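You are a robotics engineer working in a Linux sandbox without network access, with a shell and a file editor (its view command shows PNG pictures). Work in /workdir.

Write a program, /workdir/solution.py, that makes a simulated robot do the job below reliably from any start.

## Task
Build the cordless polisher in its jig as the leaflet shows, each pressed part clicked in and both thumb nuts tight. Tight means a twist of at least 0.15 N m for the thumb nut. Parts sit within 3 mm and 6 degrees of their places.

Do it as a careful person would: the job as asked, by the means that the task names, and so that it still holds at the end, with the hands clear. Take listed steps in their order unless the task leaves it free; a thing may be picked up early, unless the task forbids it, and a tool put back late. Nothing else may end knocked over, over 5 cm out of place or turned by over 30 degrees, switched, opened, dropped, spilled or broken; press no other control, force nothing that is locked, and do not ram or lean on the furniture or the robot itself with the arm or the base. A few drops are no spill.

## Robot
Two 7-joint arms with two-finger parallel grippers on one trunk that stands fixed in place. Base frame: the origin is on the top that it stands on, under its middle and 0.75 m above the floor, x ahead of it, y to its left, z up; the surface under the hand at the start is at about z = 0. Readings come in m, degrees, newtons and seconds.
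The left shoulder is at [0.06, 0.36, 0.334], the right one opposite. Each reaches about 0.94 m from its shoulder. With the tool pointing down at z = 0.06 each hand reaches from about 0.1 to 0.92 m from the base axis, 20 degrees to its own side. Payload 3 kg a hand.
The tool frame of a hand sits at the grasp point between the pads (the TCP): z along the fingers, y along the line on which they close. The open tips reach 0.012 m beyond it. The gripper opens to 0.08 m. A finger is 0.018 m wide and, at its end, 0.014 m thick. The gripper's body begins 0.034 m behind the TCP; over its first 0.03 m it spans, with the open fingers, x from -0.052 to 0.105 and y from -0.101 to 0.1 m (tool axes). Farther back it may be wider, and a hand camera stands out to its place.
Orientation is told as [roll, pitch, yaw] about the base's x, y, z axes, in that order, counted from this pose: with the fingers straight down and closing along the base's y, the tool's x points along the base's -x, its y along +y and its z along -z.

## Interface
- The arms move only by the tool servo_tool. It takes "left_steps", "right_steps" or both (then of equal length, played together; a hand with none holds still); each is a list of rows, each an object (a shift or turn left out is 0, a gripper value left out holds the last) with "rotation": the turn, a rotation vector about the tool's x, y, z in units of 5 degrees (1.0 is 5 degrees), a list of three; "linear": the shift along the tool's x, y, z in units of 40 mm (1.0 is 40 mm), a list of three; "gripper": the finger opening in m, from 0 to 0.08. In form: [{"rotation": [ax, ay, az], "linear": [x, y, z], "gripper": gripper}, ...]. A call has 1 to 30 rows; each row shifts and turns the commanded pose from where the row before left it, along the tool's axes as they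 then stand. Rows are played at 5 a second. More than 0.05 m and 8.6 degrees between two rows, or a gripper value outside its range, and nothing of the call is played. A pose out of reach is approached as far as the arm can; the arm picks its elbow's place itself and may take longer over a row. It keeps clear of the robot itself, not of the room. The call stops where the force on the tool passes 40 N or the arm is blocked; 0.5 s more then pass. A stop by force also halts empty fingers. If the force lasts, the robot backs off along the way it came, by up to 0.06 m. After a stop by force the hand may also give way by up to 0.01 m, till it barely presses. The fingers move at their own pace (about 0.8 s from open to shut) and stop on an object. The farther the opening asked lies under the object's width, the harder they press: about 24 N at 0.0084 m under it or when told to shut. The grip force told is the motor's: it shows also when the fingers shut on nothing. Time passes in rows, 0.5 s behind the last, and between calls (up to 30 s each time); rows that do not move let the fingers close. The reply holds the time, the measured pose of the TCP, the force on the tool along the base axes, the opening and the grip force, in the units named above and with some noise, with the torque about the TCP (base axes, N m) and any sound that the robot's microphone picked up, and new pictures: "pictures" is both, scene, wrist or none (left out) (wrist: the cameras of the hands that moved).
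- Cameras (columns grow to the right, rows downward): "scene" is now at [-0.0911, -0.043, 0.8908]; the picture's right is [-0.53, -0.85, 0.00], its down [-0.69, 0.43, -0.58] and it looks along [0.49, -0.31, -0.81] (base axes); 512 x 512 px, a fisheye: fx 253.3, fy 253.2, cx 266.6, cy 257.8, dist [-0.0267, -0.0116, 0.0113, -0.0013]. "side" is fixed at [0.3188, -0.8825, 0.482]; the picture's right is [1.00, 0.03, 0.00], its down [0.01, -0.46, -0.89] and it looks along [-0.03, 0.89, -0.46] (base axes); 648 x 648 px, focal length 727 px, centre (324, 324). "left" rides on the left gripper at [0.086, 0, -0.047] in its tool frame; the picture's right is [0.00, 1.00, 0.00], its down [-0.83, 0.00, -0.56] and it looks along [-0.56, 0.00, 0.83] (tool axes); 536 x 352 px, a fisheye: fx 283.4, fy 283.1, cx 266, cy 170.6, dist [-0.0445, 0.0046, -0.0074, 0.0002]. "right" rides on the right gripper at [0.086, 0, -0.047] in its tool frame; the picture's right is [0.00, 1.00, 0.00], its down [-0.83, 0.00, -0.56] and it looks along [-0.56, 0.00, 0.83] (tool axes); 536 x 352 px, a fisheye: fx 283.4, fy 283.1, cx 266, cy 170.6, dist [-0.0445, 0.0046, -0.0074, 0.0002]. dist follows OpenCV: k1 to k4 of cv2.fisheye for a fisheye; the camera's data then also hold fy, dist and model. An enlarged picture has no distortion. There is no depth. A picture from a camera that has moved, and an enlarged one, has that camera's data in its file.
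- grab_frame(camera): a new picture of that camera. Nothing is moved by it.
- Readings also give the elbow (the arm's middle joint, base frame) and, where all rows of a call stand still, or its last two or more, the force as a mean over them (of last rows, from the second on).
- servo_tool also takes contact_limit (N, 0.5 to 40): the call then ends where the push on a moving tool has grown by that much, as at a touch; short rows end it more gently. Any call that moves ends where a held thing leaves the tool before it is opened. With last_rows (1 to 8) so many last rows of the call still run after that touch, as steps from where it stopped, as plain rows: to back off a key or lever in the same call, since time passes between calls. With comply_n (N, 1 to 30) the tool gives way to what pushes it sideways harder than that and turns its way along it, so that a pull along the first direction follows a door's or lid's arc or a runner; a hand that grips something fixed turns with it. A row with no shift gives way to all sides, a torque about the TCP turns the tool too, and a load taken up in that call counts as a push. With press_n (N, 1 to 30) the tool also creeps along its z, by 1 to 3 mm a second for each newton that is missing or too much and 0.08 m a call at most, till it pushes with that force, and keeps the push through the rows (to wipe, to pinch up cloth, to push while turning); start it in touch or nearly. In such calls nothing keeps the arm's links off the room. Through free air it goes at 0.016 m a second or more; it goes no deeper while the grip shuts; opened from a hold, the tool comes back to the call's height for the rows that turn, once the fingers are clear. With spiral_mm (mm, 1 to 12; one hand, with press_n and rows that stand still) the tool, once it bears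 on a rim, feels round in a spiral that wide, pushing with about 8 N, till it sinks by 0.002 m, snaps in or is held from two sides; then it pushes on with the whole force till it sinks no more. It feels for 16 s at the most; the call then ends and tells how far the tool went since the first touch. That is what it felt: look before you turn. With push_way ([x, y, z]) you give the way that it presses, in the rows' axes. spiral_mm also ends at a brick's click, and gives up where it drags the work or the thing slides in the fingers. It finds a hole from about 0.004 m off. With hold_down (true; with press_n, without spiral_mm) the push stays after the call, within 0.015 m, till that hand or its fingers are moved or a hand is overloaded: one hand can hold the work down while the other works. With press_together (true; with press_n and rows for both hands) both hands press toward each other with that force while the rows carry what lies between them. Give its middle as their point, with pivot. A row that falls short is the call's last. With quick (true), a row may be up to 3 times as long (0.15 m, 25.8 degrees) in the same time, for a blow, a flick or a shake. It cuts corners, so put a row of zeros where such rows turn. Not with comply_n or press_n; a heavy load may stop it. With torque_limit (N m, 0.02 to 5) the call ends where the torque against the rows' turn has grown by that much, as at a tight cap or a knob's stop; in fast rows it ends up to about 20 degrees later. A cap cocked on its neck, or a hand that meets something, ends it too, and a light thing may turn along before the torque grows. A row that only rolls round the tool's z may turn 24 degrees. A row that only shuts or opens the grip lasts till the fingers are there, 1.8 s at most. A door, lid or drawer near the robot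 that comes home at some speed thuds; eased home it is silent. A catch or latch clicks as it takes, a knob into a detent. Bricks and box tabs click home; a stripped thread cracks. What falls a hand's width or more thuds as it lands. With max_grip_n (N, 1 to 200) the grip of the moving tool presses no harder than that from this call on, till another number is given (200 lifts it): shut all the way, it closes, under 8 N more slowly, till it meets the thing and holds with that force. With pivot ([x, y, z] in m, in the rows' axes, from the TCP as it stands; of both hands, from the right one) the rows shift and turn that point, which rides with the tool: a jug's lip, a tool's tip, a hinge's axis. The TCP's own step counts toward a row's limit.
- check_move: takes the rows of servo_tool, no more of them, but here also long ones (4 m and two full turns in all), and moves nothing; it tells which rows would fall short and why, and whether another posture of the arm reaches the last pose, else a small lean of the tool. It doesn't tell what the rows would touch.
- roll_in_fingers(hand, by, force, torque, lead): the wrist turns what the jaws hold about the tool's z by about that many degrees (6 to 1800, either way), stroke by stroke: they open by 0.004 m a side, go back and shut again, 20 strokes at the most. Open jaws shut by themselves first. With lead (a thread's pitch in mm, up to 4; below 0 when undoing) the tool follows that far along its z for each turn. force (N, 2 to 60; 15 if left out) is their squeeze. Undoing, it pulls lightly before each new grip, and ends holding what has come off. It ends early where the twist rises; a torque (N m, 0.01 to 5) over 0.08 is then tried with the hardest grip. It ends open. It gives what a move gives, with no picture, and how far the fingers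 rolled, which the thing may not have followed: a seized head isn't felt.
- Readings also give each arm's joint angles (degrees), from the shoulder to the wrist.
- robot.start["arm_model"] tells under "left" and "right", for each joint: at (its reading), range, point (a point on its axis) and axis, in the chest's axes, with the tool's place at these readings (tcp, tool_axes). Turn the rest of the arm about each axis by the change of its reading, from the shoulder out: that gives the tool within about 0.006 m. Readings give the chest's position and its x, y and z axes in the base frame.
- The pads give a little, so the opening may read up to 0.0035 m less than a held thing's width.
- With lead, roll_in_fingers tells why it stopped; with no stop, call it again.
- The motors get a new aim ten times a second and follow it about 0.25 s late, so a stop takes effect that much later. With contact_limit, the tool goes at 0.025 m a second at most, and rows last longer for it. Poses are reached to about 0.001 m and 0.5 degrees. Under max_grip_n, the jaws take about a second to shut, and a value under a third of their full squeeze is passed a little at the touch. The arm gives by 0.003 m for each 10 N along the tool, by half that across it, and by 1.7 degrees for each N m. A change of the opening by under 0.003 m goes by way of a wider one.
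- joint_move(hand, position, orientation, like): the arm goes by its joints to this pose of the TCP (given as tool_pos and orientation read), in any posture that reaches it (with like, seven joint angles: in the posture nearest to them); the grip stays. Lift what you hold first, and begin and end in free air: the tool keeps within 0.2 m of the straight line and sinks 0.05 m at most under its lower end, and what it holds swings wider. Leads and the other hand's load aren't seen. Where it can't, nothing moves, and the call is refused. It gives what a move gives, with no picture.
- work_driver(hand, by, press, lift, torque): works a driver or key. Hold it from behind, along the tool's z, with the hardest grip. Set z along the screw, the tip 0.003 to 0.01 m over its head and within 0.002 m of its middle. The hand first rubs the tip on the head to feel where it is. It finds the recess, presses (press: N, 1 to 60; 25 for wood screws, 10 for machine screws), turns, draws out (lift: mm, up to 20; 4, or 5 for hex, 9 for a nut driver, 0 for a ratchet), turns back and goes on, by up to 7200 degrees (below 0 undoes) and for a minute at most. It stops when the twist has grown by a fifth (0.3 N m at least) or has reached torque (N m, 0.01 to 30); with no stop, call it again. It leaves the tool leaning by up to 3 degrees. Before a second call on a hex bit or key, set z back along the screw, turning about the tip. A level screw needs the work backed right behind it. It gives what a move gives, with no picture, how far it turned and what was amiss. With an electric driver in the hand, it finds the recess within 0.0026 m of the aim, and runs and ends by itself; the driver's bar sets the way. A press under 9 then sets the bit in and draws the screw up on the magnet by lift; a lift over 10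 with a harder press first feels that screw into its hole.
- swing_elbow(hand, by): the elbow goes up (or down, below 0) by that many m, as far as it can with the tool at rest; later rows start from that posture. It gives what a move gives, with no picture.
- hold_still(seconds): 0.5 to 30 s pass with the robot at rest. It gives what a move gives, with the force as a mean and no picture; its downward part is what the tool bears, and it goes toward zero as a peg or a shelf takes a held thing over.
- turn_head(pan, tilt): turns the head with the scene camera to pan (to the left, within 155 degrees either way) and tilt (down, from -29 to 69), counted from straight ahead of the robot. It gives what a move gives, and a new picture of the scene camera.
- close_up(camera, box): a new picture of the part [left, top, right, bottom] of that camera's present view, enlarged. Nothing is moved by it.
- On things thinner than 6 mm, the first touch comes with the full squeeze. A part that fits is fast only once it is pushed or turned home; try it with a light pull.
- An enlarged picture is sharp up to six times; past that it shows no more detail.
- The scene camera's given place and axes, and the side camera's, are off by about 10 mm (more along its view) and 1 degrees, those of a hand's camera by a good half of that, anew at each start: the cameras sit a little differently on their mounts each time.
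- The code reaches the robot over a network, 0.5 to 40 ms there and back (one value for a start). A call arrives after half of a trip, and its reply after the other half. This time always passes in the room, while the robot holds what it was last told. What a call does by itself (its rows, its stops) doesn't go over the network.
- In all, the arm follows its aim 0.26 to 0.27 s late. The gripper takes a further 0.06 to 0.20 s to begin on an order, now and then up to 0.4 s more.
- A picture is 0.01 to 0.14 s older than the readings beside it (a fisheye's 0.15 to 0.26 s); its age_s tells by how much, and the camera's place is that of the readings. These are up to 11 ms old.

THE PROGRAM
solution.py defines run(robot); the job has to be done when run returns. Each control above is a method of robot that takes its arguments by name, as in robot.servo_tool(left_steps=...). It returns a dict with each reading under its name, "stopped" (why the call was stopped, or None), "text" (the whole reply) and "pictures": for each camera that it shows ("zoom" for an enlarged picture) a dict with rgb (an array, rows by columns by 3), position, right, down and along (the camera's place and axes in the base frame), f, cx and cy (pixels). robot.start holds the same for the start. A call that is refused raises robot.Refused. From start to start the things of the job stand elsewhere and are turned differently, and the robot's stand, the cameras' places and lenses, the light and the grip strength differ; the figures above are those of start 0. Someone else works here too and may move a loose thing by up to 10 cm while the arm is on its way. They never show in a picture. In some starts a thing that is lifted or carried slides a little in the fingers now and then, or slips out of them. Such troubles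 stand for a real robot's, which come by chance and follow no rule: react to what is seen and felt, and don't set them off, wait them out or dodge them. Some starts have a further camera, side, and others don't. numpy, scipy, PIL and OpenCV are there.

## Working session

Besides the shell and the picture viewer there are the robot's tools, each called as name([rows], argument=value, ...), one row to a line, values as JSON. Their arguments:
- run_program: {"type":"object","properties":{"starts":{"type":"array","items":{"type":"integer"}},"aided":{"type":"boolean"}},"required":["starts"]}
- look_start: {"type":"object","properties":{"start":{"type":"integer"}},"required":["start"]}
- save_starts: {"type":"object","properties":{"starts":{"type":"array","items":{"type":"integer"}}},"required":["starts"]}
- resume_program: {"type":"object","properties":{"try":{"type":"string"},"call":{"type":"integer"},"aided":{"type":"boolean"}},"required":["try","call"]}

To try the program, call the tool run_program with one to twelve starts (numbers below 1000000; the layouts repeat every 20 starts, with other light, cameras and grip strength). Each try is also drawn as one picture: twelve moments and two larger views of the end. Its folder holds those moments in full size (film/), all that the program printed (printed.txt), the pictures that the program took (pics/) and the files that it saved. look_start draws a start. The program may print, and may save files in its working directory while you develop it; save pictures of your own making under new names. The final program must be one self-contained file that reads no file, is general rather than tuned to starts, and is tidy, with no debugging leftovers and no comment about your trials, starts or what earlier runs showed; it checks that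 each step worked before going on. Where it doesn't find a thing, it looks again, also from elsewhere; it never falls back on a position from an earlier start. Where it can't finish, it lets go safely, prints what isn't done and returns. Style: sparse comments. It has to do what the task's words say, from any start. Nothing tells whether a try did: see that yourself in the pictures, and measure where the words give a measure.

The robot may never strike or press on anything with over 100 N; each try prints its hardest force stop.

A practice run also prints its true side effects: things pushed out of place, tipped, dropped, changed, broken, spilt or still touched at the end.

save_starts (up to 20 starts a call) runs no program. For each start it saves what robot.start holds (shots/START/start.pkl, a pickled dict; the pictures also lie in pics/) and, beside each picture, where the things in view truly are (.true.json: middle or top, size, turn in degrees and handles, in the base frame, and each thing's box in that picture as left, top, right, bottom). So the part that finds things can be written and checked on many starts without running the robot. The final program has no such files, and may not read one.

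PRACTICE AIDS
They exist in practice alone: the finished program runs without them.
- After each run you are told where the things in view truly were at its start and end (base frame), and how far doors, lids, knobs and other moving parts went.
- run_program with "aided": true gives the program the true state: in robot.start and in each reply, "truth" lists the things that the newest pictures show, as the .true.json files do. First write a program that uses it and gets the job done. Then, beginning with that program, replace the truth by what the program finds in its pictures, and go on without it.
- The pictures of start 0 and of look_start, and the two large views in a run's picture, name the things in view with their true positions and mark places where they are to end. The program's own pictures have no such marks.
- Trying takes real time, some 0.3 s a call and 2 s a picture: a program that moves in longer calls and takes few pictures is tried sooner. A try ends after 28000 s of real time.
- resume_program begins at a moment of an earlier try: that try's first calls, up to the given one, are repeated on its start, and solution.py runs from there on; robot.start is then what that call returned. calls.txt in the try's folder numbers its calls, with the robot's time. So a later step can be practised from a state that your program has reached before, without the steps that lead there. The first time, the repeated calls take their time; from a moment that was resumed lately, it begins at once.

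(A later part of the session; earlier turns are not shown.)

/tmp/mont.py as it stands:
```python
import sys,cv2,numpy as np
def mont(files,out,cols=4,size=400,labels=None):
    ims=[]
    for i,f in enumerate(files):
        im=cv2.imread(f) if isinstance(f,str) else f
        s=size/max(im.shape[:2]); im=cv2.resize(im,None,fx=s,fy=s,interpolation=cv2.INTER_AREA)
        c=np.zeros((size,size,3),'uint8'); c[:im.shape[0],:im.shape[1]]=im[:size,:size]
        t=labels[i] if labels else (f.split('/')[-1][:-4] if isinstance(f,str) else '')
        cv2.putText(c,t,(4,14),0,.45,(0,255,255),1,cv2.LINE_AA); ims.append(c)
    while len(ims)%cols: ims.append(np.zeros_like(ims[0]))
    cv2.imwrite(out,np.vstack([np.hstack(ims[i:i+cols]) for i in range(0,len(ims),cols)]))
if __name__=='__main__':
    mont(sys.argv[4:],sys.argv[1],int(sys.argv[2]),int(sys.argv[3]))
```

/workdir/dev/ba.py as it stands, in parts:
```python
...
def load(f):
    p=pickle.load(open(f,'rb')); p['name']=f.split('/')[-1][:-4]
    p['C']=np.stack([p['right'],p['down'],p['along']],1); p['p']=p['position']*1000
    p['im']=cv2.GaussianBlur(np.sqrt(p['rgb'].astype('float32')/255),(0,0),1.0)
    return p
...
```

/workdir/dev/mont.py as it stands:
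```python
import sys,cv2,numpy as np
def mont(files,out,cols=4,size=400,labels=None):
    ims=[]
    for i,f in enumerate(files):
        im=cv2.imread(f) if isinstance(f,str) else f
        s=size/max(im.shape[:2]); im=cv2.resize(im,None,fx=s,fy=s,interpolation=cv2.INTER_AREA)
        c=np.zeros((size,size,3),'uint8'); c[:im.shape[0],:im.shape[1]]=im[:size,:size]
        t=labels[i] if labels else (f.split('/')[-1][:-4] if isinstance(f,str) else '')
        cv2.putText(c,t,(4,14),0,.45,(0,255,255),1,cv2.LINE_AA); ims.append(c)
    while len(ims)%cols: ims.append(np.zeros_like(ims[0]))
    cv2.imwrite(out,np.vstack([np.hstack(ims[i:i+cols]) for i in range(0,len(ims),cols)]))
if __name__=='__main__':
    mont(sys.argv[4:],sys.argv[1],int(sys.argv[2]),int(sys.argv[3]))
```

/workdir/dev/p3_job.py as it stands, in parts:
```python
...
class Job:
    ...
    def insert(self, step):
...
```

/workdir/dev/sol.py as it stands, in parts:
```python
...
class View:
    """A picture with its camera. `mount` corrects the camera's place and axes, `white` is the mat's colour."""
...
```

run_program(starts=[1,2,3,4], aided=true)

```text
start 1: the program ran to its end; ended at 394 s after 235 calls; force stops 1, the hardest at 40 N; side effects: none; picture: runs/021_start1/film.png
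truly, at the start (base frame, m): ball bearing middle [0.307, 0.155, 0.012], turned -90.0 degrees; spindle bush middle [0.227, 0.215, 0.012], turned -90.0 degrees; motor middle [0.227, 0.285, 0.017], turned -90.0 degrees; battery pack middle [0.302, 0.355, 0.016], turned -90.0 degrees; top shell middle [0.316, -0.327, 0.018], turned -90.0 degrees; balance ring middle [0.227, 0.355, 0.012], turned -90.0 degrees; geared spindle middle [0.232, 0.155, 0.035], turned -90.0 degrees; speed control middle [0.307, 0.215, 0.028], turned -90.0 degrees; switch middle [0.307, 0.27, 0.028], turned -90.0 degrees; thumb nut middle [0.227, -0.21, 0.012], turned -90.0 degrees; thumb nut middle [0.227, -0.265, 0.012], turned -90.0 degrees; speed wheel middle [0.209, 0.06, 0.012], turned -90.0 degrees; power button middle [0.209, -0.12, 0.012], turned -90.0 degrees; backing plate middle [0.23, -0.345, 0.02], turned -90.0 degrees; polishing pad middle [0.23, -0.43, 0.017], turned -90.0 degrees; white helmet right vent slider middle [0.702, -0.182, 0.246], slid to -0.0 (shut 0.0, open 0.009)
truly, at the end (base frame, m): ball bearing middle [0.271, 0.079, 0.016], turned 45.0 degrees; spindle bush middle [0.271, 0.079, 0.032], turned -155.0 degrees; motor middle [0.271, 0.037, 0.021], turned -90.0 degrees; battery pack middle [0.272, -0.109, 0.02], turned -90.0 degrees; top shell middle [0.272, -0.031, 0.031], turned -90.0 degrees; balance ring middle [0.227, 0.355, 0.012], turned -90.0 degrees; geared spindle middle [0.272, 0.08, 0.039], turned -120.0 degrees; speed control middle [0.272, -0.031, 0.032], turned -90.0 degrees; switch middle [0.272, -0.058, 0.032], turned -90.0 degrees; thumb nut middle [0.227, -0.21, 0.012], turned -90.0 degrees; thumb nut middle [0.227, -0.265, 0.012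], turned -90.0 degrees; speed wheel middle [0.209, 0.06, 0.012], turned -90.0 degrees; power button middle [0.209, -0.12, 0.012], turned -90.0 degrees; backing plate middle [0.23, -0.345, 0.02], turned -90.0 degrees; polishing pad middle [0.23, -0.43, 0.017], turned -90.0 degrees; polisher housing middle [0.272, -0.031, 0.03], turned -90.0 degrees
truly, parts that move: white helmet right vent slider slides from 0 (shut) to 9 (open) mm: -0 at the start, -0 to -0 on the way, -0 at the end; red helmet visor turns from 0 (shut) to 75 (open) degrees: 39.6 at the start, 39.6 to 39.6 on the way, 39.6 at the end
0.43   5.36] 90.08
 323    settle 4 [-0.19  0.18 -0.11]
 325    entry -3.9 [-0.6  3.2  1.1]
 325    *** heard: snap
 327    seat 0.1 [1.  0.4 1.4] [-0.16  0.38]
 331    placed 0.92 [ 0.   -0.2   0.01] 0.51 app 1.00
 331    missing clicks 0
 331 == battery pack call 187
 331    plan 89.1 0 52 margin 3 tried 1 room 17.9
 334    inspect [(0.7, '[302.26 355.06   5.36] 89.92')] [0.7, 0.55]
 337    settle 1 [ 0.04 -0.57  0.66]
 340    grip [0.74 1.24 1.04] gap 37.7 28.2
 345    hold 0.98 [-0.88 -0.03  0.34] [0.21 0.17 0.09] TRUE-off [ 0.03 -0.53  0.94] yaw -90.0 tilt 0
 345    housing 0.27 [271.87 -30.63   5.36] 90.12
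 348    settle 3 [-0.3  -0.24 -0.5 ]
 350    entry -3.4 [-0.2  0.2 -0.8]
 352    seat 0.0 [0.2 0.  1.7] [ 0.35 -0.22]
 356    placed 0.84 [ 0.44 -1.45  0.28] 0.00 app 1.00
 356    housing 0.52 [271.99 -30.82   5.36] 90.10
 356    missing clicks 0
 356 == top shell call 208
 356    seen {'bearing': [], 'spindle': [(0.57, [374, -335])], 'bush': [], 'motor': [], 'switch': [], 'speed': [], 'battery': [], 'lid': [(0.94, [316, -327])], 'nut': [(0.99, [227, -265]), (0.98, [227, -210]), (0.58, [228, 149])], 'button': [(1.0, [209, -120])], 'wheel': [(0.98, [209, 59]), (0.66, [228, 153]), (0.61, [226, -213]), (0.59, [430, 421]), (0.56, [240, 145]), (0.56, [227, -268])], 'ring': [(0.98, [227, 355]), (0.56, [307, 146])], 'plate': [(0.88, [230, -346])], 'pad': [(0.99, [230, -430])]}
 364    plan -89.8 0 70 margin 3 tried 1 room 9.4
 366    inspect [(0.84, '[ 316.25 -327.93    6.45] 90.19')] [0.84, 0.84]
 369    settle 1 [-0.57  0.1   0.65]
 372    grip [-0.05  0.53  0.05] gap 55.4 27.8
 376    hold 0.97 [ 1.23 -0.1  -0.1 ] [0.02 0.18 0.1 ] TRUE-off [-0.38  0.63 -0.25] yaw -90.0 tilt 0
 381    settle 4 [0.06 0.02 0.21 0.36 0.02 0.62]
 381    *** heard: pop
 382    entry -3.9 [ 0.8 -0.8 -0.3]
 385    seat 14.2 [0.6 1.1 0.9] [0.04 0.55]
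 389    STOP servo_tool stopped in row 4 (left hand): the force on the tool passed its limit at 40 N (the readings are from after the stop); the commanded pose is now the measured one
top shell: stopped in row 4 (left hand): the force on the tool passed its limit at 40 N (the readings are from after the stop); the commanded pose is now the measured one
Stopped: stopped in row 4 (left hand): the force on the tool passed its limit at 40 N (the readings are from after the stop); the commanded pose is now the measured one
Not done: first thumb nut, second thumb nut, power button, speed wheel, balance ring, backing plate, polishing pad

start 2: the program ran to its end; ended at 317 s after 147 calls; force stops 0; side effects: none; picture: runs/021_start2/film.png
truly, at the start (base frame, m): ball bearing middle [0.307, 0.155, 0.012], turned -90.0 degrees; spindle bush middle [0.227, 0.215, 0.012], turned -90.0 degrees; motor middle [0.227, 0.285, 0.017], turned -90.0 degrees; battery pack middle [0.302, 0.355, 0.016], turned -90.0 degrees; top shell middle [0.316, -0.327, 0.018], turned -90.0 degrees; balance ring middle [0.227, 0.355, 0.012], turned -90.0 degrees; geared spindle middle [0.232, 0.155, 0.035], turned -90.0 degrees; speed control middle [0.307, 0.215, 0.028], turned -90.0 degrees; switch middle [0.307, 0.27, 0.028], turned -90.0 degrees; thumb nut middle [0.227, -0.21, 0.012], turned -90.0 degrees; thumb nut middle [0.227, -0.265, 0.012], turned -90.0 degrees; speed wheel middle [0.209, 0.06, 0.012], turned -90.0 degrees; power button middle [0.209, -0.12, 0.012], turned -90.0 degrees; backing plate middle [0.23, -0.345, 0.02], turned -90.0 degrees; polishing pad middle [0.23, -0.43, 0.017], turned -90.0 degrees; white helmet right vent slider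 middle [0.702, -0.182, 0.246], slid to -0.0 (shut 0.0, open 0.009)
truly, at the end (base frame, m): ball bearing middle [0.272, 0.08, 0.016], turned 46.0 degrees; spindle bush middle [0.272, 0.081, 0.032], turned -160.0 degrees; motor middle [0.227, 0.285, 0.017], turned -90.0 degrees; battery pack middle [0.302, 0.355, 0.016], turned -90.0 degrees; top shell middle [0.316, -0.327, 0.018], turned -90.0 degrees; balance ring middle [0.227, 0.355, 0.012], turned -90.0 degrees; geared spindle middle [0.272, 0.08, 0.039], turned -120.0 degrees; speed control middle [0.307, 0.215, 0.028], turned -90.0 degrees; switch middle [0.307, 0.27, 0.028], turned -90.0 degrees; thumb nut middle [0.227, -0.21, 0.012], turned -90.0 degrees; thumb nut middle [0.227, -0.265, 0.012], turned -90.0 degrees; speed wheel middle [0.209, 0.06, 0.012], turned -90.0 degrees; power button middle [0.209, -0.12, 0.012], turned -90.0 degrees; backing plate middle [0.23, -0.345, 0.02], turned -90.0 degrees; polishing pad middle [0.23, -0.43, 0.017], turned -90.0 degrees; polisher housing middle [0.272, -0.03, 0.03], turned -90.0 degrees
truly, parts that move: white helmet right vent slider slides from 0 (shut) to 9 (open) mm: -0 at the start, -0 to -0 on the way, -0 at the end; red helmet visor turns from 0 (shut) to 75 (open) degrees: 39.6 at the start, 39.6 to 39.6 on the way, 39.6 at the end
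30, -346])], 'pad': [(0.99, [230, -430])]}
 153    plan 45.0 0 40 margin 3 tried 1 room 10.5
 169    inspect [(1.0, '[306.63 155.16   5.17] 0.00')] [1.0, np.float64(0.12)]
 172    settle 2 [ 0.07  0.67 -0.23]
 174    grip [-0.03 -0.56  1.03] gap 24.9 35.6
 180    hold 0.96 [-0.54 -0.    0.01] [-0.06  0.21 -0.01] TRUE-off [-0.56 -0.39  1.03] yaw 45.0 tilt 0
 180    housing 0.85 [271.92 -29.73   5.17] 90.08
 184    settle 3 [-0.17  0.28 -0.4 ]
 185    entry -2.3 [ 0.9 -0.4 -0.4]
 185    seat 3.7 [ 0.9 -0.4 -0.4] [ 0.53 -0.61]
 191    tamp bearing 6 0.9 [ 0.8 -0.2  0.7]
 193    tamp bearing 14 0.8 [-0.5 -0.7  1.3]
 194    tamp bearing 22 0.7 [-3.  -4.5 17.1]
 196    placed 0.87 [ 0.02  0.05 -0.89] 0.00 app 1.00
 196    missing clicks 0
 196 == geared spindle call 76
 200    plan 120.0 0 22 margin 3 tried 1 room 37.2
 202    inspect [(0.84, '[232.22 154.37   5.17] 0.00')] [0.84, 0.48]
 203    settle 0 [-0.01 -0.53  0.17]
 206    grip [-0.12  0.63  0.43] gap 7.2 36.3
 209    hold 0.88 [-1.71  0.08  1.86] [ 0.12  3.91 -0.01] TRUE-off [0.04 0.91 0.83] yaw -120.0 tilt 0
 209    housing 0.72 [272.15 -29.24   5.17] 90.08
 213    settle 4 [-0.04  0.08 -0.2 ]
 215    entry -4.2 [ 0.4 -0.1 -0.7]
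 216    *** heard: snap
 218    seat 0.3 [ 0.3 -1.7  0.3] [ 0.38 -1.17]
 221    placed 0.85 [-0.18  0.31 -1.53] 0.00 app 1.00
 221    missing clicks 0
 221 == spindle bush call 100
 221    plan 150.0 0 32 margin 3 tried 1 room 9.7
 224    inspect [(0.97, '[227.16 214.78   5.17] 0.00')] [0.96, 0.17]
 226    settle 1 [ 0.26 -0.32 -0.73]
 228    grip [ 0.14 -0.68 -0.97] gap 16.2 36.2
 233    hold 0.94 [-1.64 -0.06  1.31] [-0.25  1.17  0.  ] TRUE-off [-0.3  -0.94  1.63] yaw -160.0 tilt 2
 233    pin 0.85 [ 0.15 -0.93  0.  ] [272.16  79.83]
 235    settle 1 [-0.04 -0.01  0.  ]
 236    entry -0.6 [ 0.7 -0.1  0.5]
 243    STOP servo_tool stopped in row 5 (right hand): it sank and bears again, or is held from two sides; the commanded pose is now the measured one
 243    SPIRAL -42.3 [-0.36  1.53]
 244    seat -0.4 [-0.7 -1.7  4.7] [-0.26  1.73]
 249    placed 0.86 [-0.47  0.14 -0.51] 0.00 app 1.00
 249    missing clicks 0
 249 == motor call 120
motor: the motor cannot be reached
motor: the motor cannot be reached
motor: the motor cannot be reached
motor: the motor cannot be reached
Stopped: the motor cannot be reached
Not done: motor, switch, speed control, battery pack, top shell, first thumb nut, second thumb nut, power button, speed wheel, balance ring, backing plate, polishing pad

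start 3: the program crashed; ended at 731 s after 432 calls; force stops 0; side effects: none; picture: runs/021_start3/film.png
truly, at the start (base frame, m): ball bearing middle [0.307, 0.155, 0.012], turned -90.0 degrees; spindle bush middle [0.227, 0.215, 0.012], turned -90.0 degrees; motor middle [0.227, 0.285, 0.017], turned -90.0 degrees; battery pack middle [0.302, 0.355, 0.016], turned -90.0 degrees; top shell middle [0.316, -0.327, 0.018], turned -90.0 degrees; balance ring middle [0.227, 0.355, 0.012], turned -90.0 degrees; geared spindle middle [0.232, 0.155, 0.035], turned -90.0 degrees; speed control middle [0.307, 0.215, 0.028], turned -90.0 degrees; switch middle [0.307, 0.27, 0.028], turned -90.0 degrees; thumb nut middle [0.227, -0.21, 0.012], turned -90.0 degrees; thumb nut middle [0.227, -0.265, 0.012], turned -90.0 degrees; speed wheel middle [0.209, 0.06, 0.012], turned -90.0 degrees; power button middle [0.209, -0.12, 0.012], turned -90.0 degrees; backing plate middle [0.23, -0.345, 0.02], turned -90.0 degrees; polishing pad middle [0.23, -0.43, 0.017], turned -90.0 degrees; white helmet right vent slider middle [0.702, -0.182, 0.246], slid to -0.0 (shut 0.0, open 0.009)
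truly, at the end (base frame, m): ball bearing middle [0.272, 0.08, 0.016], turned 44.0 degrees; spindle bush middle [0.272, 0.08, 0.032], turned -92.0 degrees; motor middle [0.272, 0.038, 0.021], turned -90.0 degrees; battery pack middle [0.272, -0.108, 0.02], turned -90.0 degrees; top shell middle [0.272, -0.03, 0.031], turned -90.0 degrees; balance ring middle [0.227, 0.355, 0.012], turned -90.0 degrees; geared spindle middle [0.272, 0.08, 0.039], turned -121.0 degrees; speed control middle [0.272, -0.03, 0.032], turned -90.0 degrees; switch middle [0.272, -0.057, 0.032], turned -91.0 degrees; thumb nut middle [0.272, 0.001, 0.049], turned 50.0 degrees; thumb nut middle [0.272, -0.154, 0.049], turned 39.0 degrees; speed wheel middle [0.272, -0.03, 0.05], turned 15.0 degrees; power button middle [0.272, -0.057, 0.051], turned -15.0 degrees; backing plate middle [0.23, -0.345, 0.02], turned -90.0 degrees; polishing pad middle [0.23, -0.43, 0.017], turned -90.0 degrees; polisher housing middle [0.272, -0.03, 0.03], turned -90.0 degrees
truly, parts that move: white helmet right vent slider slides from 0 (shut) to 9 (open) mm: -0 at the start, -0 to -0 on the way, -0 at the end; red helmet right vent slider slides from 0 (shut) to 9 (open) mm: -0 at the start, -0 to -0 on the way, -0 at the end
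in 3 tried 1 room 12.2
 675    inspect [(0.96, '[209.32  59.9    5.86] 0.00')] [0.95, 0.0]
 678    settle 1 [ 0.    0.42 -0.04]
 680    grip [-0.82 -0.2  -0.36] gap 14.9 23.8
 686    hold 0.9 [-0.86  0.15 -0.92] [ 0.05 -1.79 -0.02] TRUE-off [ 0.37 -0.42  0.64] yaw 14.0 tilt 0
 686    pin 1.0 [ 0.19 -0.13  0.  ] [272.28 -30.28]
 690    settle 4 [0.05 0.51 0.03]
 692    entry -3.6 [0.6 0.2 0.2]
 692    *** heard: snap
 694    seat -0.3 [-1.4  1.1 -1.6] [-0.15  1.12]
 699    tamp wheel 6 1.0 [0.5 0.3 0.1]
 701    tamp wheel 14 1.0 [-0.6  1.3  1.6]
 702    tamp wheel 22 0.7 [-0.6  2.1 17.1]
 705    placed 0.88 [-0.06  0.59  1.14] 0.00 app 1.00
 708    tamp spindle 6 0.2 [-1.2  1.7  3.4]
 710    tamp spindle 14 0.2 [ 0.4 -0.3  2.2]
 714    tamp wheel 6 1.1 [0.1 0.9 0.6]
 715    tamp wheel 14 1.1 [-0.4  0.9  1.1]
 719    tamp button 6 0.8 [-0.1 -0.1  1.6]
 721    tamp button 14 0.4 [-0.1  0.2  2.2]
 722    missing clicks 1
 722 == balance ring call 429
Traceback (most recent call last):
  File "solution.py", line 1139, in run
    job.run()
    ~~~~~~~^^
  File "solution.py", line 1121, in run
    self.build(step)
    ~~~~~~~~~~^^^^^^
  File "solution.py", line 1086, in build
    self.pick(step)
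    ~~~~~~~~~^^^^^^
  File "solution.py", line 923, in pick
    T, tool, opening = self.approach(step)
                       ~~~~~~~~~~~~~^^^^^^
  File "solution.py", line 905, in approach
    choice = self.plan(step, T)
  File "solution.py", line 881, in plan
    room = clearance(tool, step.width + spare, points)
  File "solution.py", line 492, in clearance
    return float(np.min(gaps))
                 ~~~~~~^^^^^^
ValueError: zero-size array to reduction operation minimum which has no identity

start 4: the program crashed; ended at 791 s after 453 calls; force stops 0; side effects: none; picture: runs/021_start4/film.png
truly, at the start (base frame, m): ball bearing middle [0.307, 0.155, 0.012], turned -90.0 degrees; spindle bush middle [0.227, 0.215, 0.012], turned -90.0 degrees; motor middle [0.227, 0.285, 0.017], turned -90.0 degrees; battery pack middle [0.302, 0.355, 0.016], turned -90.0 degrees; top shell middle [0.316, -0.327, 0.018], turned -90.0 degrees; balance ring middle [0.227, 0.355, 0.012], turned -90.0 degrees; geared spindle middle [0.232, 0.155, 0.035], turned -90.0 degrees; speed control middle [0.307, 0.215, 0.028], turned -90.0 degrees; switch middle [0.307, 0.27, 0.028], turned -90.0 degrees; thumb nut middle [0.227, -0.21, 0.012], turned -90.0 degrees; thumb nut middle [0.227, -0.265, 0.012], turned -90.0 degrees; speed wheel middle [0.209, 0.06, 0.012], turned -90.0 degrees; power button middle [0.209, -0.12, 0.012], turned -90.0 degrees; backing plate middle [0.23, -0.345, 0.02], turned -90.0 degrees; polishing pad middle [0.23, -0.43, 0.017], turned -90.0 degrees; white helmet right vent slider middle [0.702, -0.182, 0.246], slid to -0.0 (shut 0.0, open 0.009)
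truly, at the end (base frame, m): ball bearing middle [0.272, 0.079, 0.016], turned 51.0 degrees; spindle bush middle [0.272, 0.079, 0.032], turned -129.0 degrees; motor middle [0.271, 0.037, 0.021], turned -90.0 degrees; battery pack middle [0.272, -0.109, 0.02], turned -90.0 degrees; top shell middle [0.272, -0.031, 0.031], turned -90.0 degrees; balance ring middle [0.227, 0.355, 0.012], turned -90.0 degrees; geared spindle middle [0.272, 0.079, 0.039], turned -120.0 degrees; speed control middle [0.272, -0.031, 0.032], turned -90.0 degrees; switch middle [0.272, -0.058, 0.032], turned -90.0 degrees; thumb nut middle [0.272, 0.0, 0.049], turned 45.0 degrees; thumb nut middle [0.271, -0.155, 0.049], turned 39.0 degrees; speed wheel middle [0.272, -0.031, 0.05], turned 15.0 degrees; power button middle [0.272, -0.058, 0.051], turned -9.0 degrees; backing plate middle [0.23, -0.345, 0.02], turned -90.0 degrees; polishing pad middle [0.23, -0.43, 0.017], turned -90.0 degrees; polisher housing middle [0.272, -0.031, 0.03], turned -90.0 degrees
truly, parts that move: white helmet right vent slider slides from 0 (shut) to 9 (open) mm: -0 at the start, -0 to -0 on the way, -0 at the end; red helmet right vent slider slides from 0 (shut) to 9 (open) mm: -0 at the start, -0 to -0 on the way, -0 at the end
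87 [-0.89  0.05  0.14] [ 0.01 -3.69 -0.  ] TRUE-off [-0.17 -0.45  0.2 ] yaw 14.0 tilt 1
 746    pin 1.0 [ 0.09 -0.47  0.  ] [272.06 -30.4 ]
 748    settle 1 [-0.22 -0.06  0.11]
 750    entry -1.2 [0.3 0.8 0.4]
 750    *** heard: snap
 752    STOP servo_tool stopped in row 5 (left hand): it sank and bears again, or is held from two sides; the commanded pose is now the measured one
 752    SPIRAL -8.6 [-0.59  0.24]
 753    seat 0.4 [-1.   3.   6.4] [-0.49  0.14]
 759    tamp wheel 6 1.0 [-0.4  0.2 -0.4]
 761    tamp wheel 14 1.0 [ 0.  -0.8 -0.5]
 762    tamp wheel 22 0.7 [-5.1  4.  17.8]
 764    placed 0.89 [-0.33  0.25  1.76] 0.00 app 1.00
 768    tamp spindle 6 0.3 [ 0.2 -1.   0.8]
 770    tamp spindle 14 0.2 [0.7 0.5 0.7]
 774    tamp wheel 6 0.7 [-1.1  0.6 -0.3]
 775    tamp wheel 14 0.5 [-2.6  1.3 12.5]
 780    tamp button 6 0.5 [-0.4 -0.6  0.8]
 781    tamp button 14 -0.0 [-0.6  1.  11. ]
 782    missing clicks 1
 782 == balance ring call 450
Traceback (most recent call last):
  File "solution.py", line 1139, in run
    job.run()
    ~~~~~~~^^
  File "solution.py", line 1121, in run
    self.build(step)
    ~~~~~~~~~~^^^^^^
  File "solution.py", line 1086, in build
    self.pick(step)
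    ~~~~~~~~~^^^^^^
  File "solution.py", line 923, in pick
    T, tool, opening = self.approach(step)
                       ~~~~~~~~~~~~~^^^^^^
  File "solution.py", line 905, in approach
    choice = self.plan(step, T)
  File "solution.py", line 881, in plan
    room = clearance(tool, step.width + spare, points)
  File "solution.py", line 492, in clearance
    return float(np.min(gaps))
                 ~~~~~~^^^^^^
ValueError: zero-size array to reduction operation minimum which has no identity
```

```bash
cd /workdir; cut -c1-170 runs/021_start3/printed.txt | grep -v -E "missing clicks 0|settle" | head -175
```

```text
  14 cal view [271.79 -27.95   8.69] 89.73 0.82
  20 cal view [274.22 -28.19   8.29] 89.83 0.75
  24 cal view [274.48 -30.14   9.44] 89.85 0.76
  29 cal view [272.5  -32.37   8.71] 89.85 0.88
  29 CAL left [-2.7  -1.16  2.86 -0.02  0.14 -0.11] [272.09 -30.15   5.89] 90.02 [0.82 0.74 0.77 0.88]
  93 cal view [270.46 -33.05  12.45] 90.34 0.86
 100 cal view [274.78 -34.13  11.11] 90.13 0.82
 104 cal view [275.18 -30.06  13.1 ] 90.31 0.75
 110 cal view [273.58 -27.08  12.77] 90.21 0.93
 110 CAL right [ 2.74 -2.94  6.47 -0.22  0.05  0.3 ] [271.91 -29.98   5.86] 90.02 [0.86 0.82 0.76 0.92]
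 152 == ball bearing call 50
 152    seen {'bearing': [(0.95, [307, 155])], 'spindle': [(0.92, [232, 155])], 'bush': [(0.94, [228, 215])], 'motor': [(0.64, [229, 280])], 'switch': [(0.94, [307, 270])
 169    plan 45.0 0 40 margin 3 tried 1 room 10.7
 172    inspect [(1.0, '[307.34 155.26   5.86] 0.00')] [1.0, np.float64(0.1)]
 178    grip [-0.24 -0.66 -0.36] gap 24.9 23.6
 184    hold 0.95 [0.04 0.07 0.06] [ 0.01  0.07 -0.05] TRUE-off [ 0.44  0.02 -0.37] yaw 45.0 tilt 0
 184    housing 0.87 [272.06 -30.12   5.86] 90.05
 191    entry -0.2 [0.2 0.  0. ]
 197    STOP servo_tool stopped in row 5 (right hand): it sank and bears again, or is held from two sides; the commanded pose is now the measured one
 197    SPIRAL -2.4 [-1.09 -1.19]
 197    seat 3.6 [0.3 0.9 0.1] [-1.09 -1.19]
 203    tamp bearing 6 0.1 [-0.2 -0.8  0.4]
 205    placed 0.87 [-0.11 -0.19 -0.54] 0.00 app 1.00
 205 == geared spindle call 78
 205    plan 120.0 0 22 margin 3 tried 1 room 37.2
 208    inspect [(0.9, '[232.55 154.27   5.86] 0.00')] [0.9, 0.47]
 215    grip [-0.05  0.73  0.24] gap 7.5 24.2
 219    hold 0.92 [-1.21  0.01  0.59] [ 0.12  2.91 -0.  ] TRUE-off [-0.5   1.29 -0.16] yaw -120.0 tilt 0
 219    housing 0.74 [272.68 -30.24   5.86] 90.20
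 224    entry -0.4 [-0.6  0.   0.6]
 224    *** heard: snap
 227    STOP servo_tool stopped in row 5 (right hand): it sank and bears again, or is held from two sides; the commanded pose is now the measured one
 227    SPIRAL -10.8 [ 0.17 -0.31]
 228    seat -0.1 [-0.9 -1.   4.5] [ 0.17 -0.31]
 232    placed 0.85 [ 0.06  1.23 -1.62] 0.00 app 1.00
 232 == spindle bush call 104
 232    plan 120.0 0 32 margin 3 tried 1 room 6.2
 234    inspect [(0.98, '[227.24 215.07   5.86] 0.00')] [0.98, np.float64(0.11)]
 241    grip [-0.84 -0.17  0.54] gap 17.1 23.8
 244    hold 0.93 [-2.49 -0.02  0.7 ] [ 0.09 -0.67 -0.06] TRUE-off [-0.33  0.7   0.64] yaw -92.0 tilt 0
 244    pin 0.83 [0.03 0.1  0.  ] [272.32  79.86]
 248    entry -1.7 [0.7 0.1 2.6]
 254    STOP servo_tool stopped in row 5 (right hand): it sank and bears again, or is held from two sides; the commanded pose is now the measured one
 254    SPIRAL -42.3 [-1.22 -0.64]
 255    seat -0.4 [-1.1 -1.5  5.2] [-1.22 -0.54]
 259    placed 0.85 [-1.15  0.93 -0.5 ] 0.00 app 1.00
 259 == motor call 127
 259    plan 89.3 -8 42 margin 3 tried 1 room 11.6
 261    inspect [(0.52, '[229.16 280.33   5.86] 87.38')] [0.43, 0.42]
 263    plan 90.5 -16 42 margin 3 tried 2 room 6.3
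 268    inspect [(0.6, '[227.36 284.29   0.  ] 89.78')] [0.49, 0.47]
 274    grip [0.78 0.11 1.29] gap 27.3 24.1
 278    hold 0.43 [ 4.28  0.46 -3.23] [-0.    2.82 -1.25] TRUE-off [-0.29 -4.42  6.24] yaw -90.0 tilt 1
 278    housing 0.75 [271.86 -30.03   5.86] 90.34
 285    entry -3.2 [ 0.7 -0.2 -1. ]
 286    seat 2.6 [-0.7  0.4 -1. ] [-0.71 -0.29]
 291    tamp motor 6 5.3 [-1.4 -0.7  0.3]
 293    tamp motor 14 0.1 [-0.3 -0.3  1.9]
 295    placed 0.78 [-0.29 -0.71  1.05] 0.47 app 0.84
 295 == switch call 161
 295    plan 90.6 0 38 margin 3 tried 1 room 14.2
 297    inspect [(0.94, '[307.26 270.54   5.86] 90.56')] [0.94, 0.38]
 305    grip [-0.46  0.56  0.14] gap 23.5 24.1
 310    hold 0.94 [ 0.15 -0.01  0.1 ] [-0.03  2.19 -0.02] TRUE-off [ 0.63 -0.35 -0.26] yaw -89.0 tilt 0
 310    housing 0.83 [271.69 -29.66   5.86] 90.31
 316    entry -3.8 [-0.1  0.   0.4]
 316    *** heard: snap
 318    seat 0.3 [-0.3 -0.4  1.9] [-0.57  0.49]
 322    placed 0.89 [-0.43 -0.86  1.09] -0.15 app 1.00
 322 == speed control call 188
 322    plan 90.3 0 50 margin 3 tried 1 room 31.1
 324    inspect [(0.87, '[307.62 215.11   5.86] 90.38')] [0.87, 0.38]
 330    grip [0.58 1.69 0.34] gap 35.2 23.9
 334    hold 0.96 [-0.02  0.15 -0.09] [-0.06  1.61  0.03] TRUE-off [-0.04 -0.14  0.54] yaw -90.0 tilt 0
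 334    housing 0.68 [271.53 -29.63   5.86] 90.13
 338    entry -0.4 [-0.6  0.1  0.8]
 338    *** heard: snap
 341    STOP servo_tool stopped in row 5 (right hand): it sank and bears again, or is held from two sides; the commanded pose is now the measured one
 341    SPIRAL -7.1 [ 0.9  -0.35]
 342    seat -0.1 [-0.8 -2.4  5.6] [ 1.   -0.35]
 346    placed 0.89 [ 0.71 -0.19 -0.06] 0.22 app 1.00
 346 == battery pack call 209
 346    plan 89.2 0 52 margin 3 tried 1 room 18.0
 350    inspect [(0.7, '[302.46 355.53   5.86] 89.95')] [0.7, 0.51]
 356    grip [-1.26 -0.33 -1.56] gap 37.6 23.8
 361    hold 0.99 [-0.97  0.02  0.62] [ 0.12  0.17 -0.13] TRUE-off [ 0.06 -0.01  0.34] yaw -90.0 tilt 0
 361    housing 0.36 [272.23 -30.     5.86] 90.30
 367    entry -2.4 [-0.4  0.2 -1.1]
 373    STOP servo_tool stopped in row 5 (right hand): it sank and bears again, or is held from two sides; the commanded pose is now the measured one
 373    SPIRAL -6.6 [-0.35 -0.67]
 374    seat 0.1 [-0.6  0.2  4.3] [ 0.15 -0.47]
 378    placed 0.77 [ 0.02  1.23 -1.21] -0.33 app 1.00
 378    housing 0.5 [272.05 -30.65   5.86] 90.18
 378 == top shell call 233
 378    seen {'bearing': [], 'spindle': [], 'bush': [], 'motor': [], 'switch': [], 'speed': [], 'battery': [], 'lid': [(0.81, [316, -328])], 'nut': [(1.0, [227, -210]), (
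 386    plan -90.0 0 70 margin 3 tried 1 room 8.7
 388    inspect [(0.85, '[ 316.33 -327.64    5.89] 90.05')] [0.85, 0.85]
 395    grip [1.47 0.44 1.31] gap 55.5 24.4
 399    hold 0.99 [ 0.76 -0.07 -0.44] [ 0.06  0.09 -0.15] TRUE-off [0.12 0.05 0.  ] yaw -90.0 tilt 0
 405    entry -3.7 [ 0.1  0.6 -1.3]
 409    seat -0.1 [-1.   1.8  4.7] [ 0.89 -0.8 ]
 413    placed 0.77 [ 0.8  -0.48  0.53] -0.03 app 1.00
 413 == first thumb nut call 260
 413    plan -105.0 0 33.5 margin 3 tried 1 room 8.5
 415    inspect [(0.89, '[ 227.2  -210.37    5.89] 0.00')] [0.88, 0.32]
 420    grip [ 0.4  -0.03 -0.59] gap 17.8 23.4
 426    hold 0.88 [ 0.74 -0.04 -0.07] [ 0.   -0.8  -0.04] TRUE-off [-0.24 -0.36 -0.3 ] yaw 65.0 tilt 1
 426    pin 0.96 [ 0.16 -1.23  0.  ] [272.24  -0.18]
 431    entry -4.2 [-0.4  1.2  0.1]
 431    seat 5.8 [-0.4  1.2  0.1] [0.38 1.77]
 435    stroke 0 False [271.9   1.7  62.6] -240 gap 17.8 23.5 TRUE-off [-0.08 -0.05  5.11] yaw 144.0 tilt 0
 444    stroke 1 False [271.9   1.5  58.5] -240 gap 17.9 12.4 TRUE-off [-0.08 -0.05  4.11] yaw -128.0 tilt 0
 452    stroke 2 False [271.7   2.4  59.8] -240 gap 17.7 11.8 TRUE-off [-0.08  0.95  4.11] yaw -37.0 tilt 0
 460    stroke 3 False [272.    1.7  58.8] -240 gap 18.0 11.8 TRUE-off [-0.08  0.95  3.11] yaw 52.0 tilt 0
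 469    stroke 4 False [272.5   1.5  58.6] -240 gap 18.0 12.1 TRUE-off [ 0.92 -0.05  2.11] yaw 142.0 tilt 0
 477    stroke 5 False [273.1   1.1  59.3] -240 gap 17.9 12.9 TRUE-off [ 0.92 -0.05  1.11] yaw -128.0 tilt 0
 486    stroke 6 False [272.5   1.2  59.5] -240 gap 17.8 12.3 TRUE-off [ 0.92 -0.05  1.11] yaw -38.0 tilt 0
 495    stroke 7 True [271.7   2.3  59.5] -230 gap 17.9 12.1 TRUE-off [ 0.92 -0.05  0.11] yaw 62.0 tilt 0
 516    roll the twist at the wrist rose to the torque asked for ['fingers rolled: 83.0', 'stopped: the twist at the wrist rose to the torque asked for']
 520    placed 0.88 [0.56 0.75 0.46] 0.00 app 1.00
 520 == second thumb nut call 305
 523    plan -120.0 0 33.5 margin 3 tried 1 room 10.8
 526    inspect [(0.9, '[ 227.27 -265.21    5.89] 0.00')] [0.89, 0.35]
 530    grip [ 0.13  0.31 -0.09] gap 17.5 24.1
 537    hold 0.89 [0.31 0.11 0.1 ] [ 0.01 -0.21 -0.07] TRUE-off [-0.36  0.12  0.2 ] yaw 54.0 tilt 1
 537    pin 0.96 [-1.15  0.37  0.  ] [ 270.97 -153.77]
 541    entry -3.8 [ 1.4  0.3 -2.1]
 541    seat 6.2 [ 1.4  0.3 -2.1] [0.35 0.18]
 546    stroke 0 False [ 271.  -154.1   63. ] -247 gap 17.5 24.6 TRUE-off [-1.12  0.15  5.11] yaw 135.0 tilt 0
 554    stroke 1 False [ 271.8 -154.3   60.4] -248 gap 17.9 12.4 TRUE-off [-0.12 -0.85  4.11] yaw -136.0 tilt 0
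 562    stroke 2 False [ 271.7 -154.    59.4] -248 gap 17.8 12.2 TRUE-off [-0.12  0.15  4.11] yaw -45.0 tilt 0
 571    stroke 3 False [ 271.1 -153.6   59.4] -248 gap 17.9 11.9 TRUE-off [-1.12  0.15  3.11] yaw 44.0 tilt 0
 579    stroke 4 False [ 271.2 -154.2   59.4] -248 gap 18.0 12.1 TRUE-off [-1.12  0.15  2.11] yaw 135.0 tilt 0
 588    stroke 5 False [ 271.1 -154.    60.2] -248 gap 18.0 12.3 TRUE-off [-1.12  0.15  2.11] yaw -135.0 tilt 0
 596    stroke 6 False [ 271.3 -154.    59.4] -248 gap 18.0 12.5 TRUE-off [-1.12  0.15  1.11] yaw -45.0 tilt 0
 605    stroke 7 True [ 271.2 -153.8   59.7] -244 gap 17.7 12.2 TRUE-off [-1.12  0.15  0.11] yaw 49.0 tilt 0
 621    roll the twist at the wrist rose to the torque asked for ['fingers rolled: 11.0', 'stopped: the twist at the wrist rose to the torque asked for']
 624    placed 0.96 [-0.93  0.98  0.63] 0.00 app 1.00
 624 == power button call 352
 624    plan -165.0 0 31 margin 3 tried 1 room 10.5
 628    inspect [(0.76, '[ 209.21 -120.09    5.89] 0.00')] [0.76, 0.33]
 632    grip [ 0.29 -0.01  0.01] gap 15.9 23.5
 637    hold 0.94 [ 0.43 -0.01 -0.57] [ 0.09 -0.97  0.03] TRUE-off [ 0.45 -0.56 -0.3 ] yaw -15.0 tilt 1
 637    pin 1.0 [-0.07  0.18  0.  ] [272.02 -56.97]
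 639    *** heard: pop
 641    entry -4.0 [-0.4 -0.2 -0.1]
 641    *** heard: snap
 643    seat 0.2 [-0.2 -0.8  4.7] [0.43 0.19]
 649    tamp button 6 0.6 [ 0.1 -0.6  1.9]
 651    tamp button 14 0.4 [-0.1 -0.6  2.6]
 652    tamp button 22 -0.1 [-0.7  1.2 13.8]
 654    placed 1.0 [-0.28  1.86  3.26] 0.00 app 1.00
 658    tamp spindle 6 0.1 [0.2 0.3 1.2]
 659    tamp spindle 14 0.1 [ 0.2 -0.3 -0.1]
 663    tamp speed 6 0.3 [0.2 0.3 1. ]
 665    tamp speed 14 0.3 [0.5 0.1 1.4]
 669    tamp button 6 0.6 [-0.2  0.2  2.8]
 670    tamp button 14 0.1 [-0.1  2.1 12.4]
 671    missing clicks 1
 671 == speed wheel call 389
 671    plan -195.0 0 30 margin 3 tried 1 room 12.2
 675    inspect [(0.96, '[209.32  59.9    5.86] 0.00')] [0.95, 0.0]
 680    grip [-0.82 -0.2  -0.36] gap 14.9 23.8
 686    hold 0.9 [-0.86  0.15 -0.92] [ 0.05 -1.79 -0.02] TRUE-off [ 0.37 -0.42  0.64] yaw 14.0 tilt 0
 686    pin 1.0 [ 0.19 -0.13  0.  ] [272.28 -30.28]
 692    entry -3.6 [0.6 0.2 0.2]
 692    *** heard: snap
 694    seat -0.3 [-1.4  1.1 -1.6] [-0.15  1.12]
 699    tamp wheel 6 1.0 [0.5 0.3 0.1]
 701    tamp wheel 14 1.0 [-0.6  1.3  1.6]
 702    tamp wheel 22 0.7 [-0.6  2.1 17.1]
 705    placed 0.88 [-0.06  0.59  1.14] 0.00 app 1.00
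 708    tamp spindle 6 0.2 [-1.2  1.7  3.4]
 710    tamp spindle 14 0.2 [ 0.4 -0.3  2.2]
 714    tamp wheel 6 1.1 [0.1 0.9 0.6]
```

```bash
cd /workdir; grep -h -E "CAL|\*\*\* heard.*pop|SPIRAL|seen" runs/021_start[124]/printed.txt | cut -c1-900; grep -h -E "entry|seat |pin |==|\*\*\*|tamp" runs/021_start4/printed.txt | sed -n '14,200p' | cut -c1-90
```

```text
  30 CAL left [ 3.45  0.35 -4.35 -0.48 -0.1   0.08] [272.04 -29.97   6.45] 90.17 [0.83 0.74 0.82 0.9 ]
 113 CAL right [ 2.23 -3.25 -4.83 -0.07 -0.38  0.25] [271.95 -30.08   5.36] 89.95 [0.79 0.81 0.72 0.88]
 158    seen {'bearing': [(0.94, [307, 155])], 'spindle': [(0.92, [232, 155]), (0.57, [374, -335])], 'bush': [(0.95, [227, 214])], 'motor': [(0.69, [228, 282])], 'switch': [(0.97, [307, 270])], 'speed': [(0.9, [307, 215])], 'battery': [(0.78, [302, 355])], 'lid': [(0.94, [316, -327])], 'nut': [(0.99, [227, -265]), (0.98, [227, -210]), (0.58, [228, 149])], 'button': [(1.0, [209, -120])], 'wheel': [(0.98, [209, 59]), (0.66, [228, 153]), (0.61, [226, -213]), (0.59, [430, 421]), (0.56, [240, 145]), (0.56, [227, -268])], 'ring': [(0.98, [227, 355]), (0.56, [307, 146])], 'plate': [(0.88, [230, -346])], 'pad': [(0.99, [230, -430])]}
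 198    SPIRAL -2.5 [-1.7   0.47]
 222    SPIRAL -10.7 [ 0.15 -0.05]
 246    *** heard: pop
 356    seen {'bearing': [], 'spindle': [(0.57, [374, -335])], 'bush': [], 'motor': [], 'switch': [], 'speed': [], 'battery': [], 'lid': [(0.94, [316, -327])], 'nut': [(0.99, [227, -265]), (0.98, [227, -210]), (0.58, [228, 149])], 'button': [(1.0, [209, -120])], 'wheel': [(0.98, [209, 59]), (0.66, [228, 153]), (0.61, [226, -213]), (0.59, [430, 421]), (0.56, [240, 145]), (0.56, [227, -268])], 'ring': [(0.98, [227, 355]), (0.56, [307, 146])], 'plate': [(0.88, [230, -346])], 'pad': [(0.99, [230, -430])]}
 381    *** heard: pop
  28 CAL left [-2.73 -2.69 -7.24  0.24 -0.06 -0.18] [271.74 -29.7    6.31] 89.99 [0.87 0.73 0.74 0.83]
 109 CAL right [-1.88 -0.13 -8.56  0.42  0.35  0.47] [271.77 -29.64   5.17] 90.02 [0.8  0.78 0.73 0.89]
 153    seen {'bearing': [(0.95, [307, 155])], 'spindle': [(0.89, [231, 155])], 'bush': [(0.94, [227, 215])], 'motor': [], 'switch': [(0.93, [307, 270])], 'speed': [(0.93, [307, 215])], 'battery': [(0.76, [302, 356])], 'lid': [(0.8, [315, -327])], 'nut': [(0.97, [226, -209]), (0.97, [226, -264]), (0.56, [241, 153])], 'button': [(1.0, [209, -119])], 'wheel': [(0.94, [209, 60]), (0.68, [243, 154]), (0.65, [226, -212]), (0.65, [227, -268])], 'ring': [(0.97, [227, 356])], 'plate': [(0.84, [230, -346])], 'pad': [(0.99, [230, -430])]}
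 243    SPIRAL -42.3 [-0.36  1.53]
  28 CAL left [-1.13  2.87  2.69  0.34 -0.52  0.12] [271.97 -29.92   6.02] 89.91 [0.78 0.67 0.75 0.86]
 106 CAL right [-4.84  3.82 -4.68  0.44 -0.1  -0.18] [271.08 -29.1    6.5 ] 90.00 [0.65 0.73 0.73 0.63]
 150    seen {'bearing': [(0.93, [306, 156]), (np.float64(0.55), [438, 85])], 'spindle': [(0.88, [231, 155]), (0.56, [372, -333])], 'bush': [(0.92, [226, 215])], 'motor': [(0.56, [228, 280])], 'switch': [(0.91, [306, 271])], 'speed': [(0.92, [306, 215])], 'battery': [(0.75, [301, 356])], 'lid': [(0.75, [316, -327])], 'nut': [(0.96, [226, -264]), (0.96, [227, -209])], 'button': [(1.0, [209, -119])], 'wheel': [(0.97, [208, 60]), (0.64, [227, -213]), (0.63, [229, 152]), (0.61, [228, -267]), (0.59, [442, 358]), (0.58, [378, -380])], 'ring': [(0.96, [226, 355])], 'plate': [(0.84, [230, -345])], 'pad': [(0.99, [230, -429])]}
 255    *** heard: pop
 262    SPIRAL -42.1 [0.4  0.58]
 293    SPIRAL -7.0 [ 0.2  -0.15]
 349    SPIRAL -6.8 [0.88 0.16]
 380    seen {'bearing': [], 'spindle': [(0.56, [372, -333])], 'bush': [], 'motor': [], 'switch': [], 'speed': [], 'battery': [], 'lid': [(0.75, [316, -327])], 'nut': [(0.96, [226, -264]), (0.96, [227, -209])], 'button': [(1.0, [209, -119])], 'wheel': [(0.97, [208, 60]), (0.64, [227, -213]), (0.63, [229, 152]), (0.61, [228, -267]), (0.59, [442, 358]), (0.58, [378, -380])], 'ring': [(0.96, [226, 355])], 'plate': [(0.84, [230, -345])], 'pad': [(0.99, [230, -429])]}
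 443    SPIRAL -4.2 [-1.1  -0.02]
 588    SPIRAL -4.7 [-0.81  0.63]
 692    *** heard: pop, snap
 698    SPIRAL -9.7 [0.1  0.83]
 752    SPIRAL -8.6 [-0.59  0.24]
 262    seat -0.1 [-0.8 -2.2  6.1] [0.5  0.68]
 267 == motor call 137
 290    entry -0.1 [ 0.1  0.2 -0.7]
 293    seat 0.0 [ 0.2 -1.   1.2] [ 0.2  -0.15]
 296 == switch call 165
 318    entry -3.9 [-0.4 -0.3  0.8]
 319    seat 1.1 [0.2 2.2 2.2] [0.86 0.48]
 323    *** heard: snap
 325    tamp switch 6 -0.0 [1.  0.4 0.6]
 327 == speed control call 194
 347    entry -0.9 [ 0.5 -0.2 -1.4]
 347    *** heard: snap
 350    seat 0.2 [-0.2  0.2  0.2] [0.98 0.26]
 354 == battery pack call 219
 375    entry -3.9 [ 2.3  1.1 -0.8]
 376    seat 0.2 [-0.1  0.   1.1] [0.2  0.04]
 380 == top shell call 242
 408    entry -5.1 [0.2 0.1 0.1]
 411    seat -0.1 [-1.3  0.   5.2] [ 0.33 -0.85]
 416 == first thumb nut call 268
 431    pin 0.96 [-0.7  -0.33  0.  ] [271.32   0.94]
 436    entry -0.6 [0.3 0.  1. ]
 443    seat 5.8 [ 1.7  0.2 -0.4] [-1.1  -0.02]
 558 == second thumb nut call 324
 576    pin 0.97 [-0.48 -0.95  0.  ] [ 271.3  -154.87]
 582    entry -0.8 [0.3 0.4 0.5]
 588    seat 5.3 [ 1.8 -1.  -0.5] [-0.81  0.63]
 675 == power button call 375
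 688    pin 1.0 [-0.26 -0.22  0.  ] [271.67 -57.15]
 692    entry -0.9 [-0.2  0.5  0.7]
 692    *** heard: pop, snap
 700    seat -0.9 [-0.5  1.4  5.6] [0.3  0.63]
 707    tamp button 6 0.6 [0.  0.  1.2]
 708    tamp button 14 -0.1 [-2.1  1.4 12.8]
 709    tamp button 22 -0.5 [-2.7  2.1 26.8]
 716    tamp spindle 6 0.1 [-0.7  0.7  0.9]
 717    tamp spindle 14 0.1 [ 0.6 -0.3 -0.1]
 722    tamp speed 6 0.4 [ 0.7 -0.3  0.1]
 723    tamp speed 14 0.2 [-0.1  0.6  1.2]
 727    tamp button 6 0.6 [-0.7 -0.8  1.7]
 729    tamp button 14 0.5 [-0.2 -0.2  2.3]
 730 == speed wheel call 412
 746    pin 1.0 [ 0.09 -0.47  0.  ] [272.06 -30.4 ]
 750    entry -1.2 [0.3 0.8 0.4]
 750    *** heard: snap
 753    seat 0.4 [-1.   3.   6.4] [-0.49  0.14]
 759    tamp wheel 6 1.0 [-0.4  0.2 -0.4]
 761    tamp wheel 14 1.0 [ 0.  -0.8 -0.5]
 762    tamp wheel 22 0.7 [-5.1  4.  17.8]
 768    tamp spindle 6 0.3 [ 0.2 -1.   0.8]
 770    tamp spindle 14 0.2 [0.7 0.5 0.7]
 774    tamp wheel 6 0.7 [-1.1  0.6 -0.3]
 775    tamp wheel 14 0.5 [-2.6  1.3 12.5]
 780    tamp button 6 0.5 [-0.4 -0.6  0.8]
 781    tamp button 14 -0.0 [-0.6  1.  11. ]
 782 == balance ring call 450
```

```bash
cd /workdir; cat >> dev/tv.py <<'E'
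def recs(run):
    out=[]
    with open(f'/workdir/runs/{run}/views.pkl','rb') as f:
        while True:
            try: out.append(pickle.load(f))
            except EOFError: break
    return out
def mk(r,mount=None,white=None):
    v=View(dict(r['lens'],rgb=cv2.imdecode(r['jpg'],1)),r['tcp'],r['mount'] if mount is None else mount,r['white'] if white is None else white); v.r=r; v.name=f"{r['call']} {r['tag'][0]}"; return v
def bgr(v): return v.lens['rgb'][...,::-1].copy()
E
cat > /tmp/t3.py <<'E'
import sys; sys.path.insert(0,'/workdir/dev')
from tv import *
ims=[];lab=[]
for s in (1,2,3,4):
    R=recs(f'021_start{s}')
    sv=[r for r in R if r['tag'][0]=='survey']
    for r in (sv[1],sv[4]): ims.append(bgr(mk(r))); lab.append(f'{s} survey')
    r=[r for r in R if r['tag'][0]=='cal'][4]; ims.append(bgr(mk(r))); lab.append(f'{s} cal')
    r=[r for r in R if r['tag'][:2]==('inspect','motor')] or [sv[5]]; ims.append(bgr(mk(r[0]))); lab.append(f'{s} motor')
mont(ims,'/tmp/a.png',4,400,lab)
E
python /tmp/t3.py
```

```text
(no output)
```

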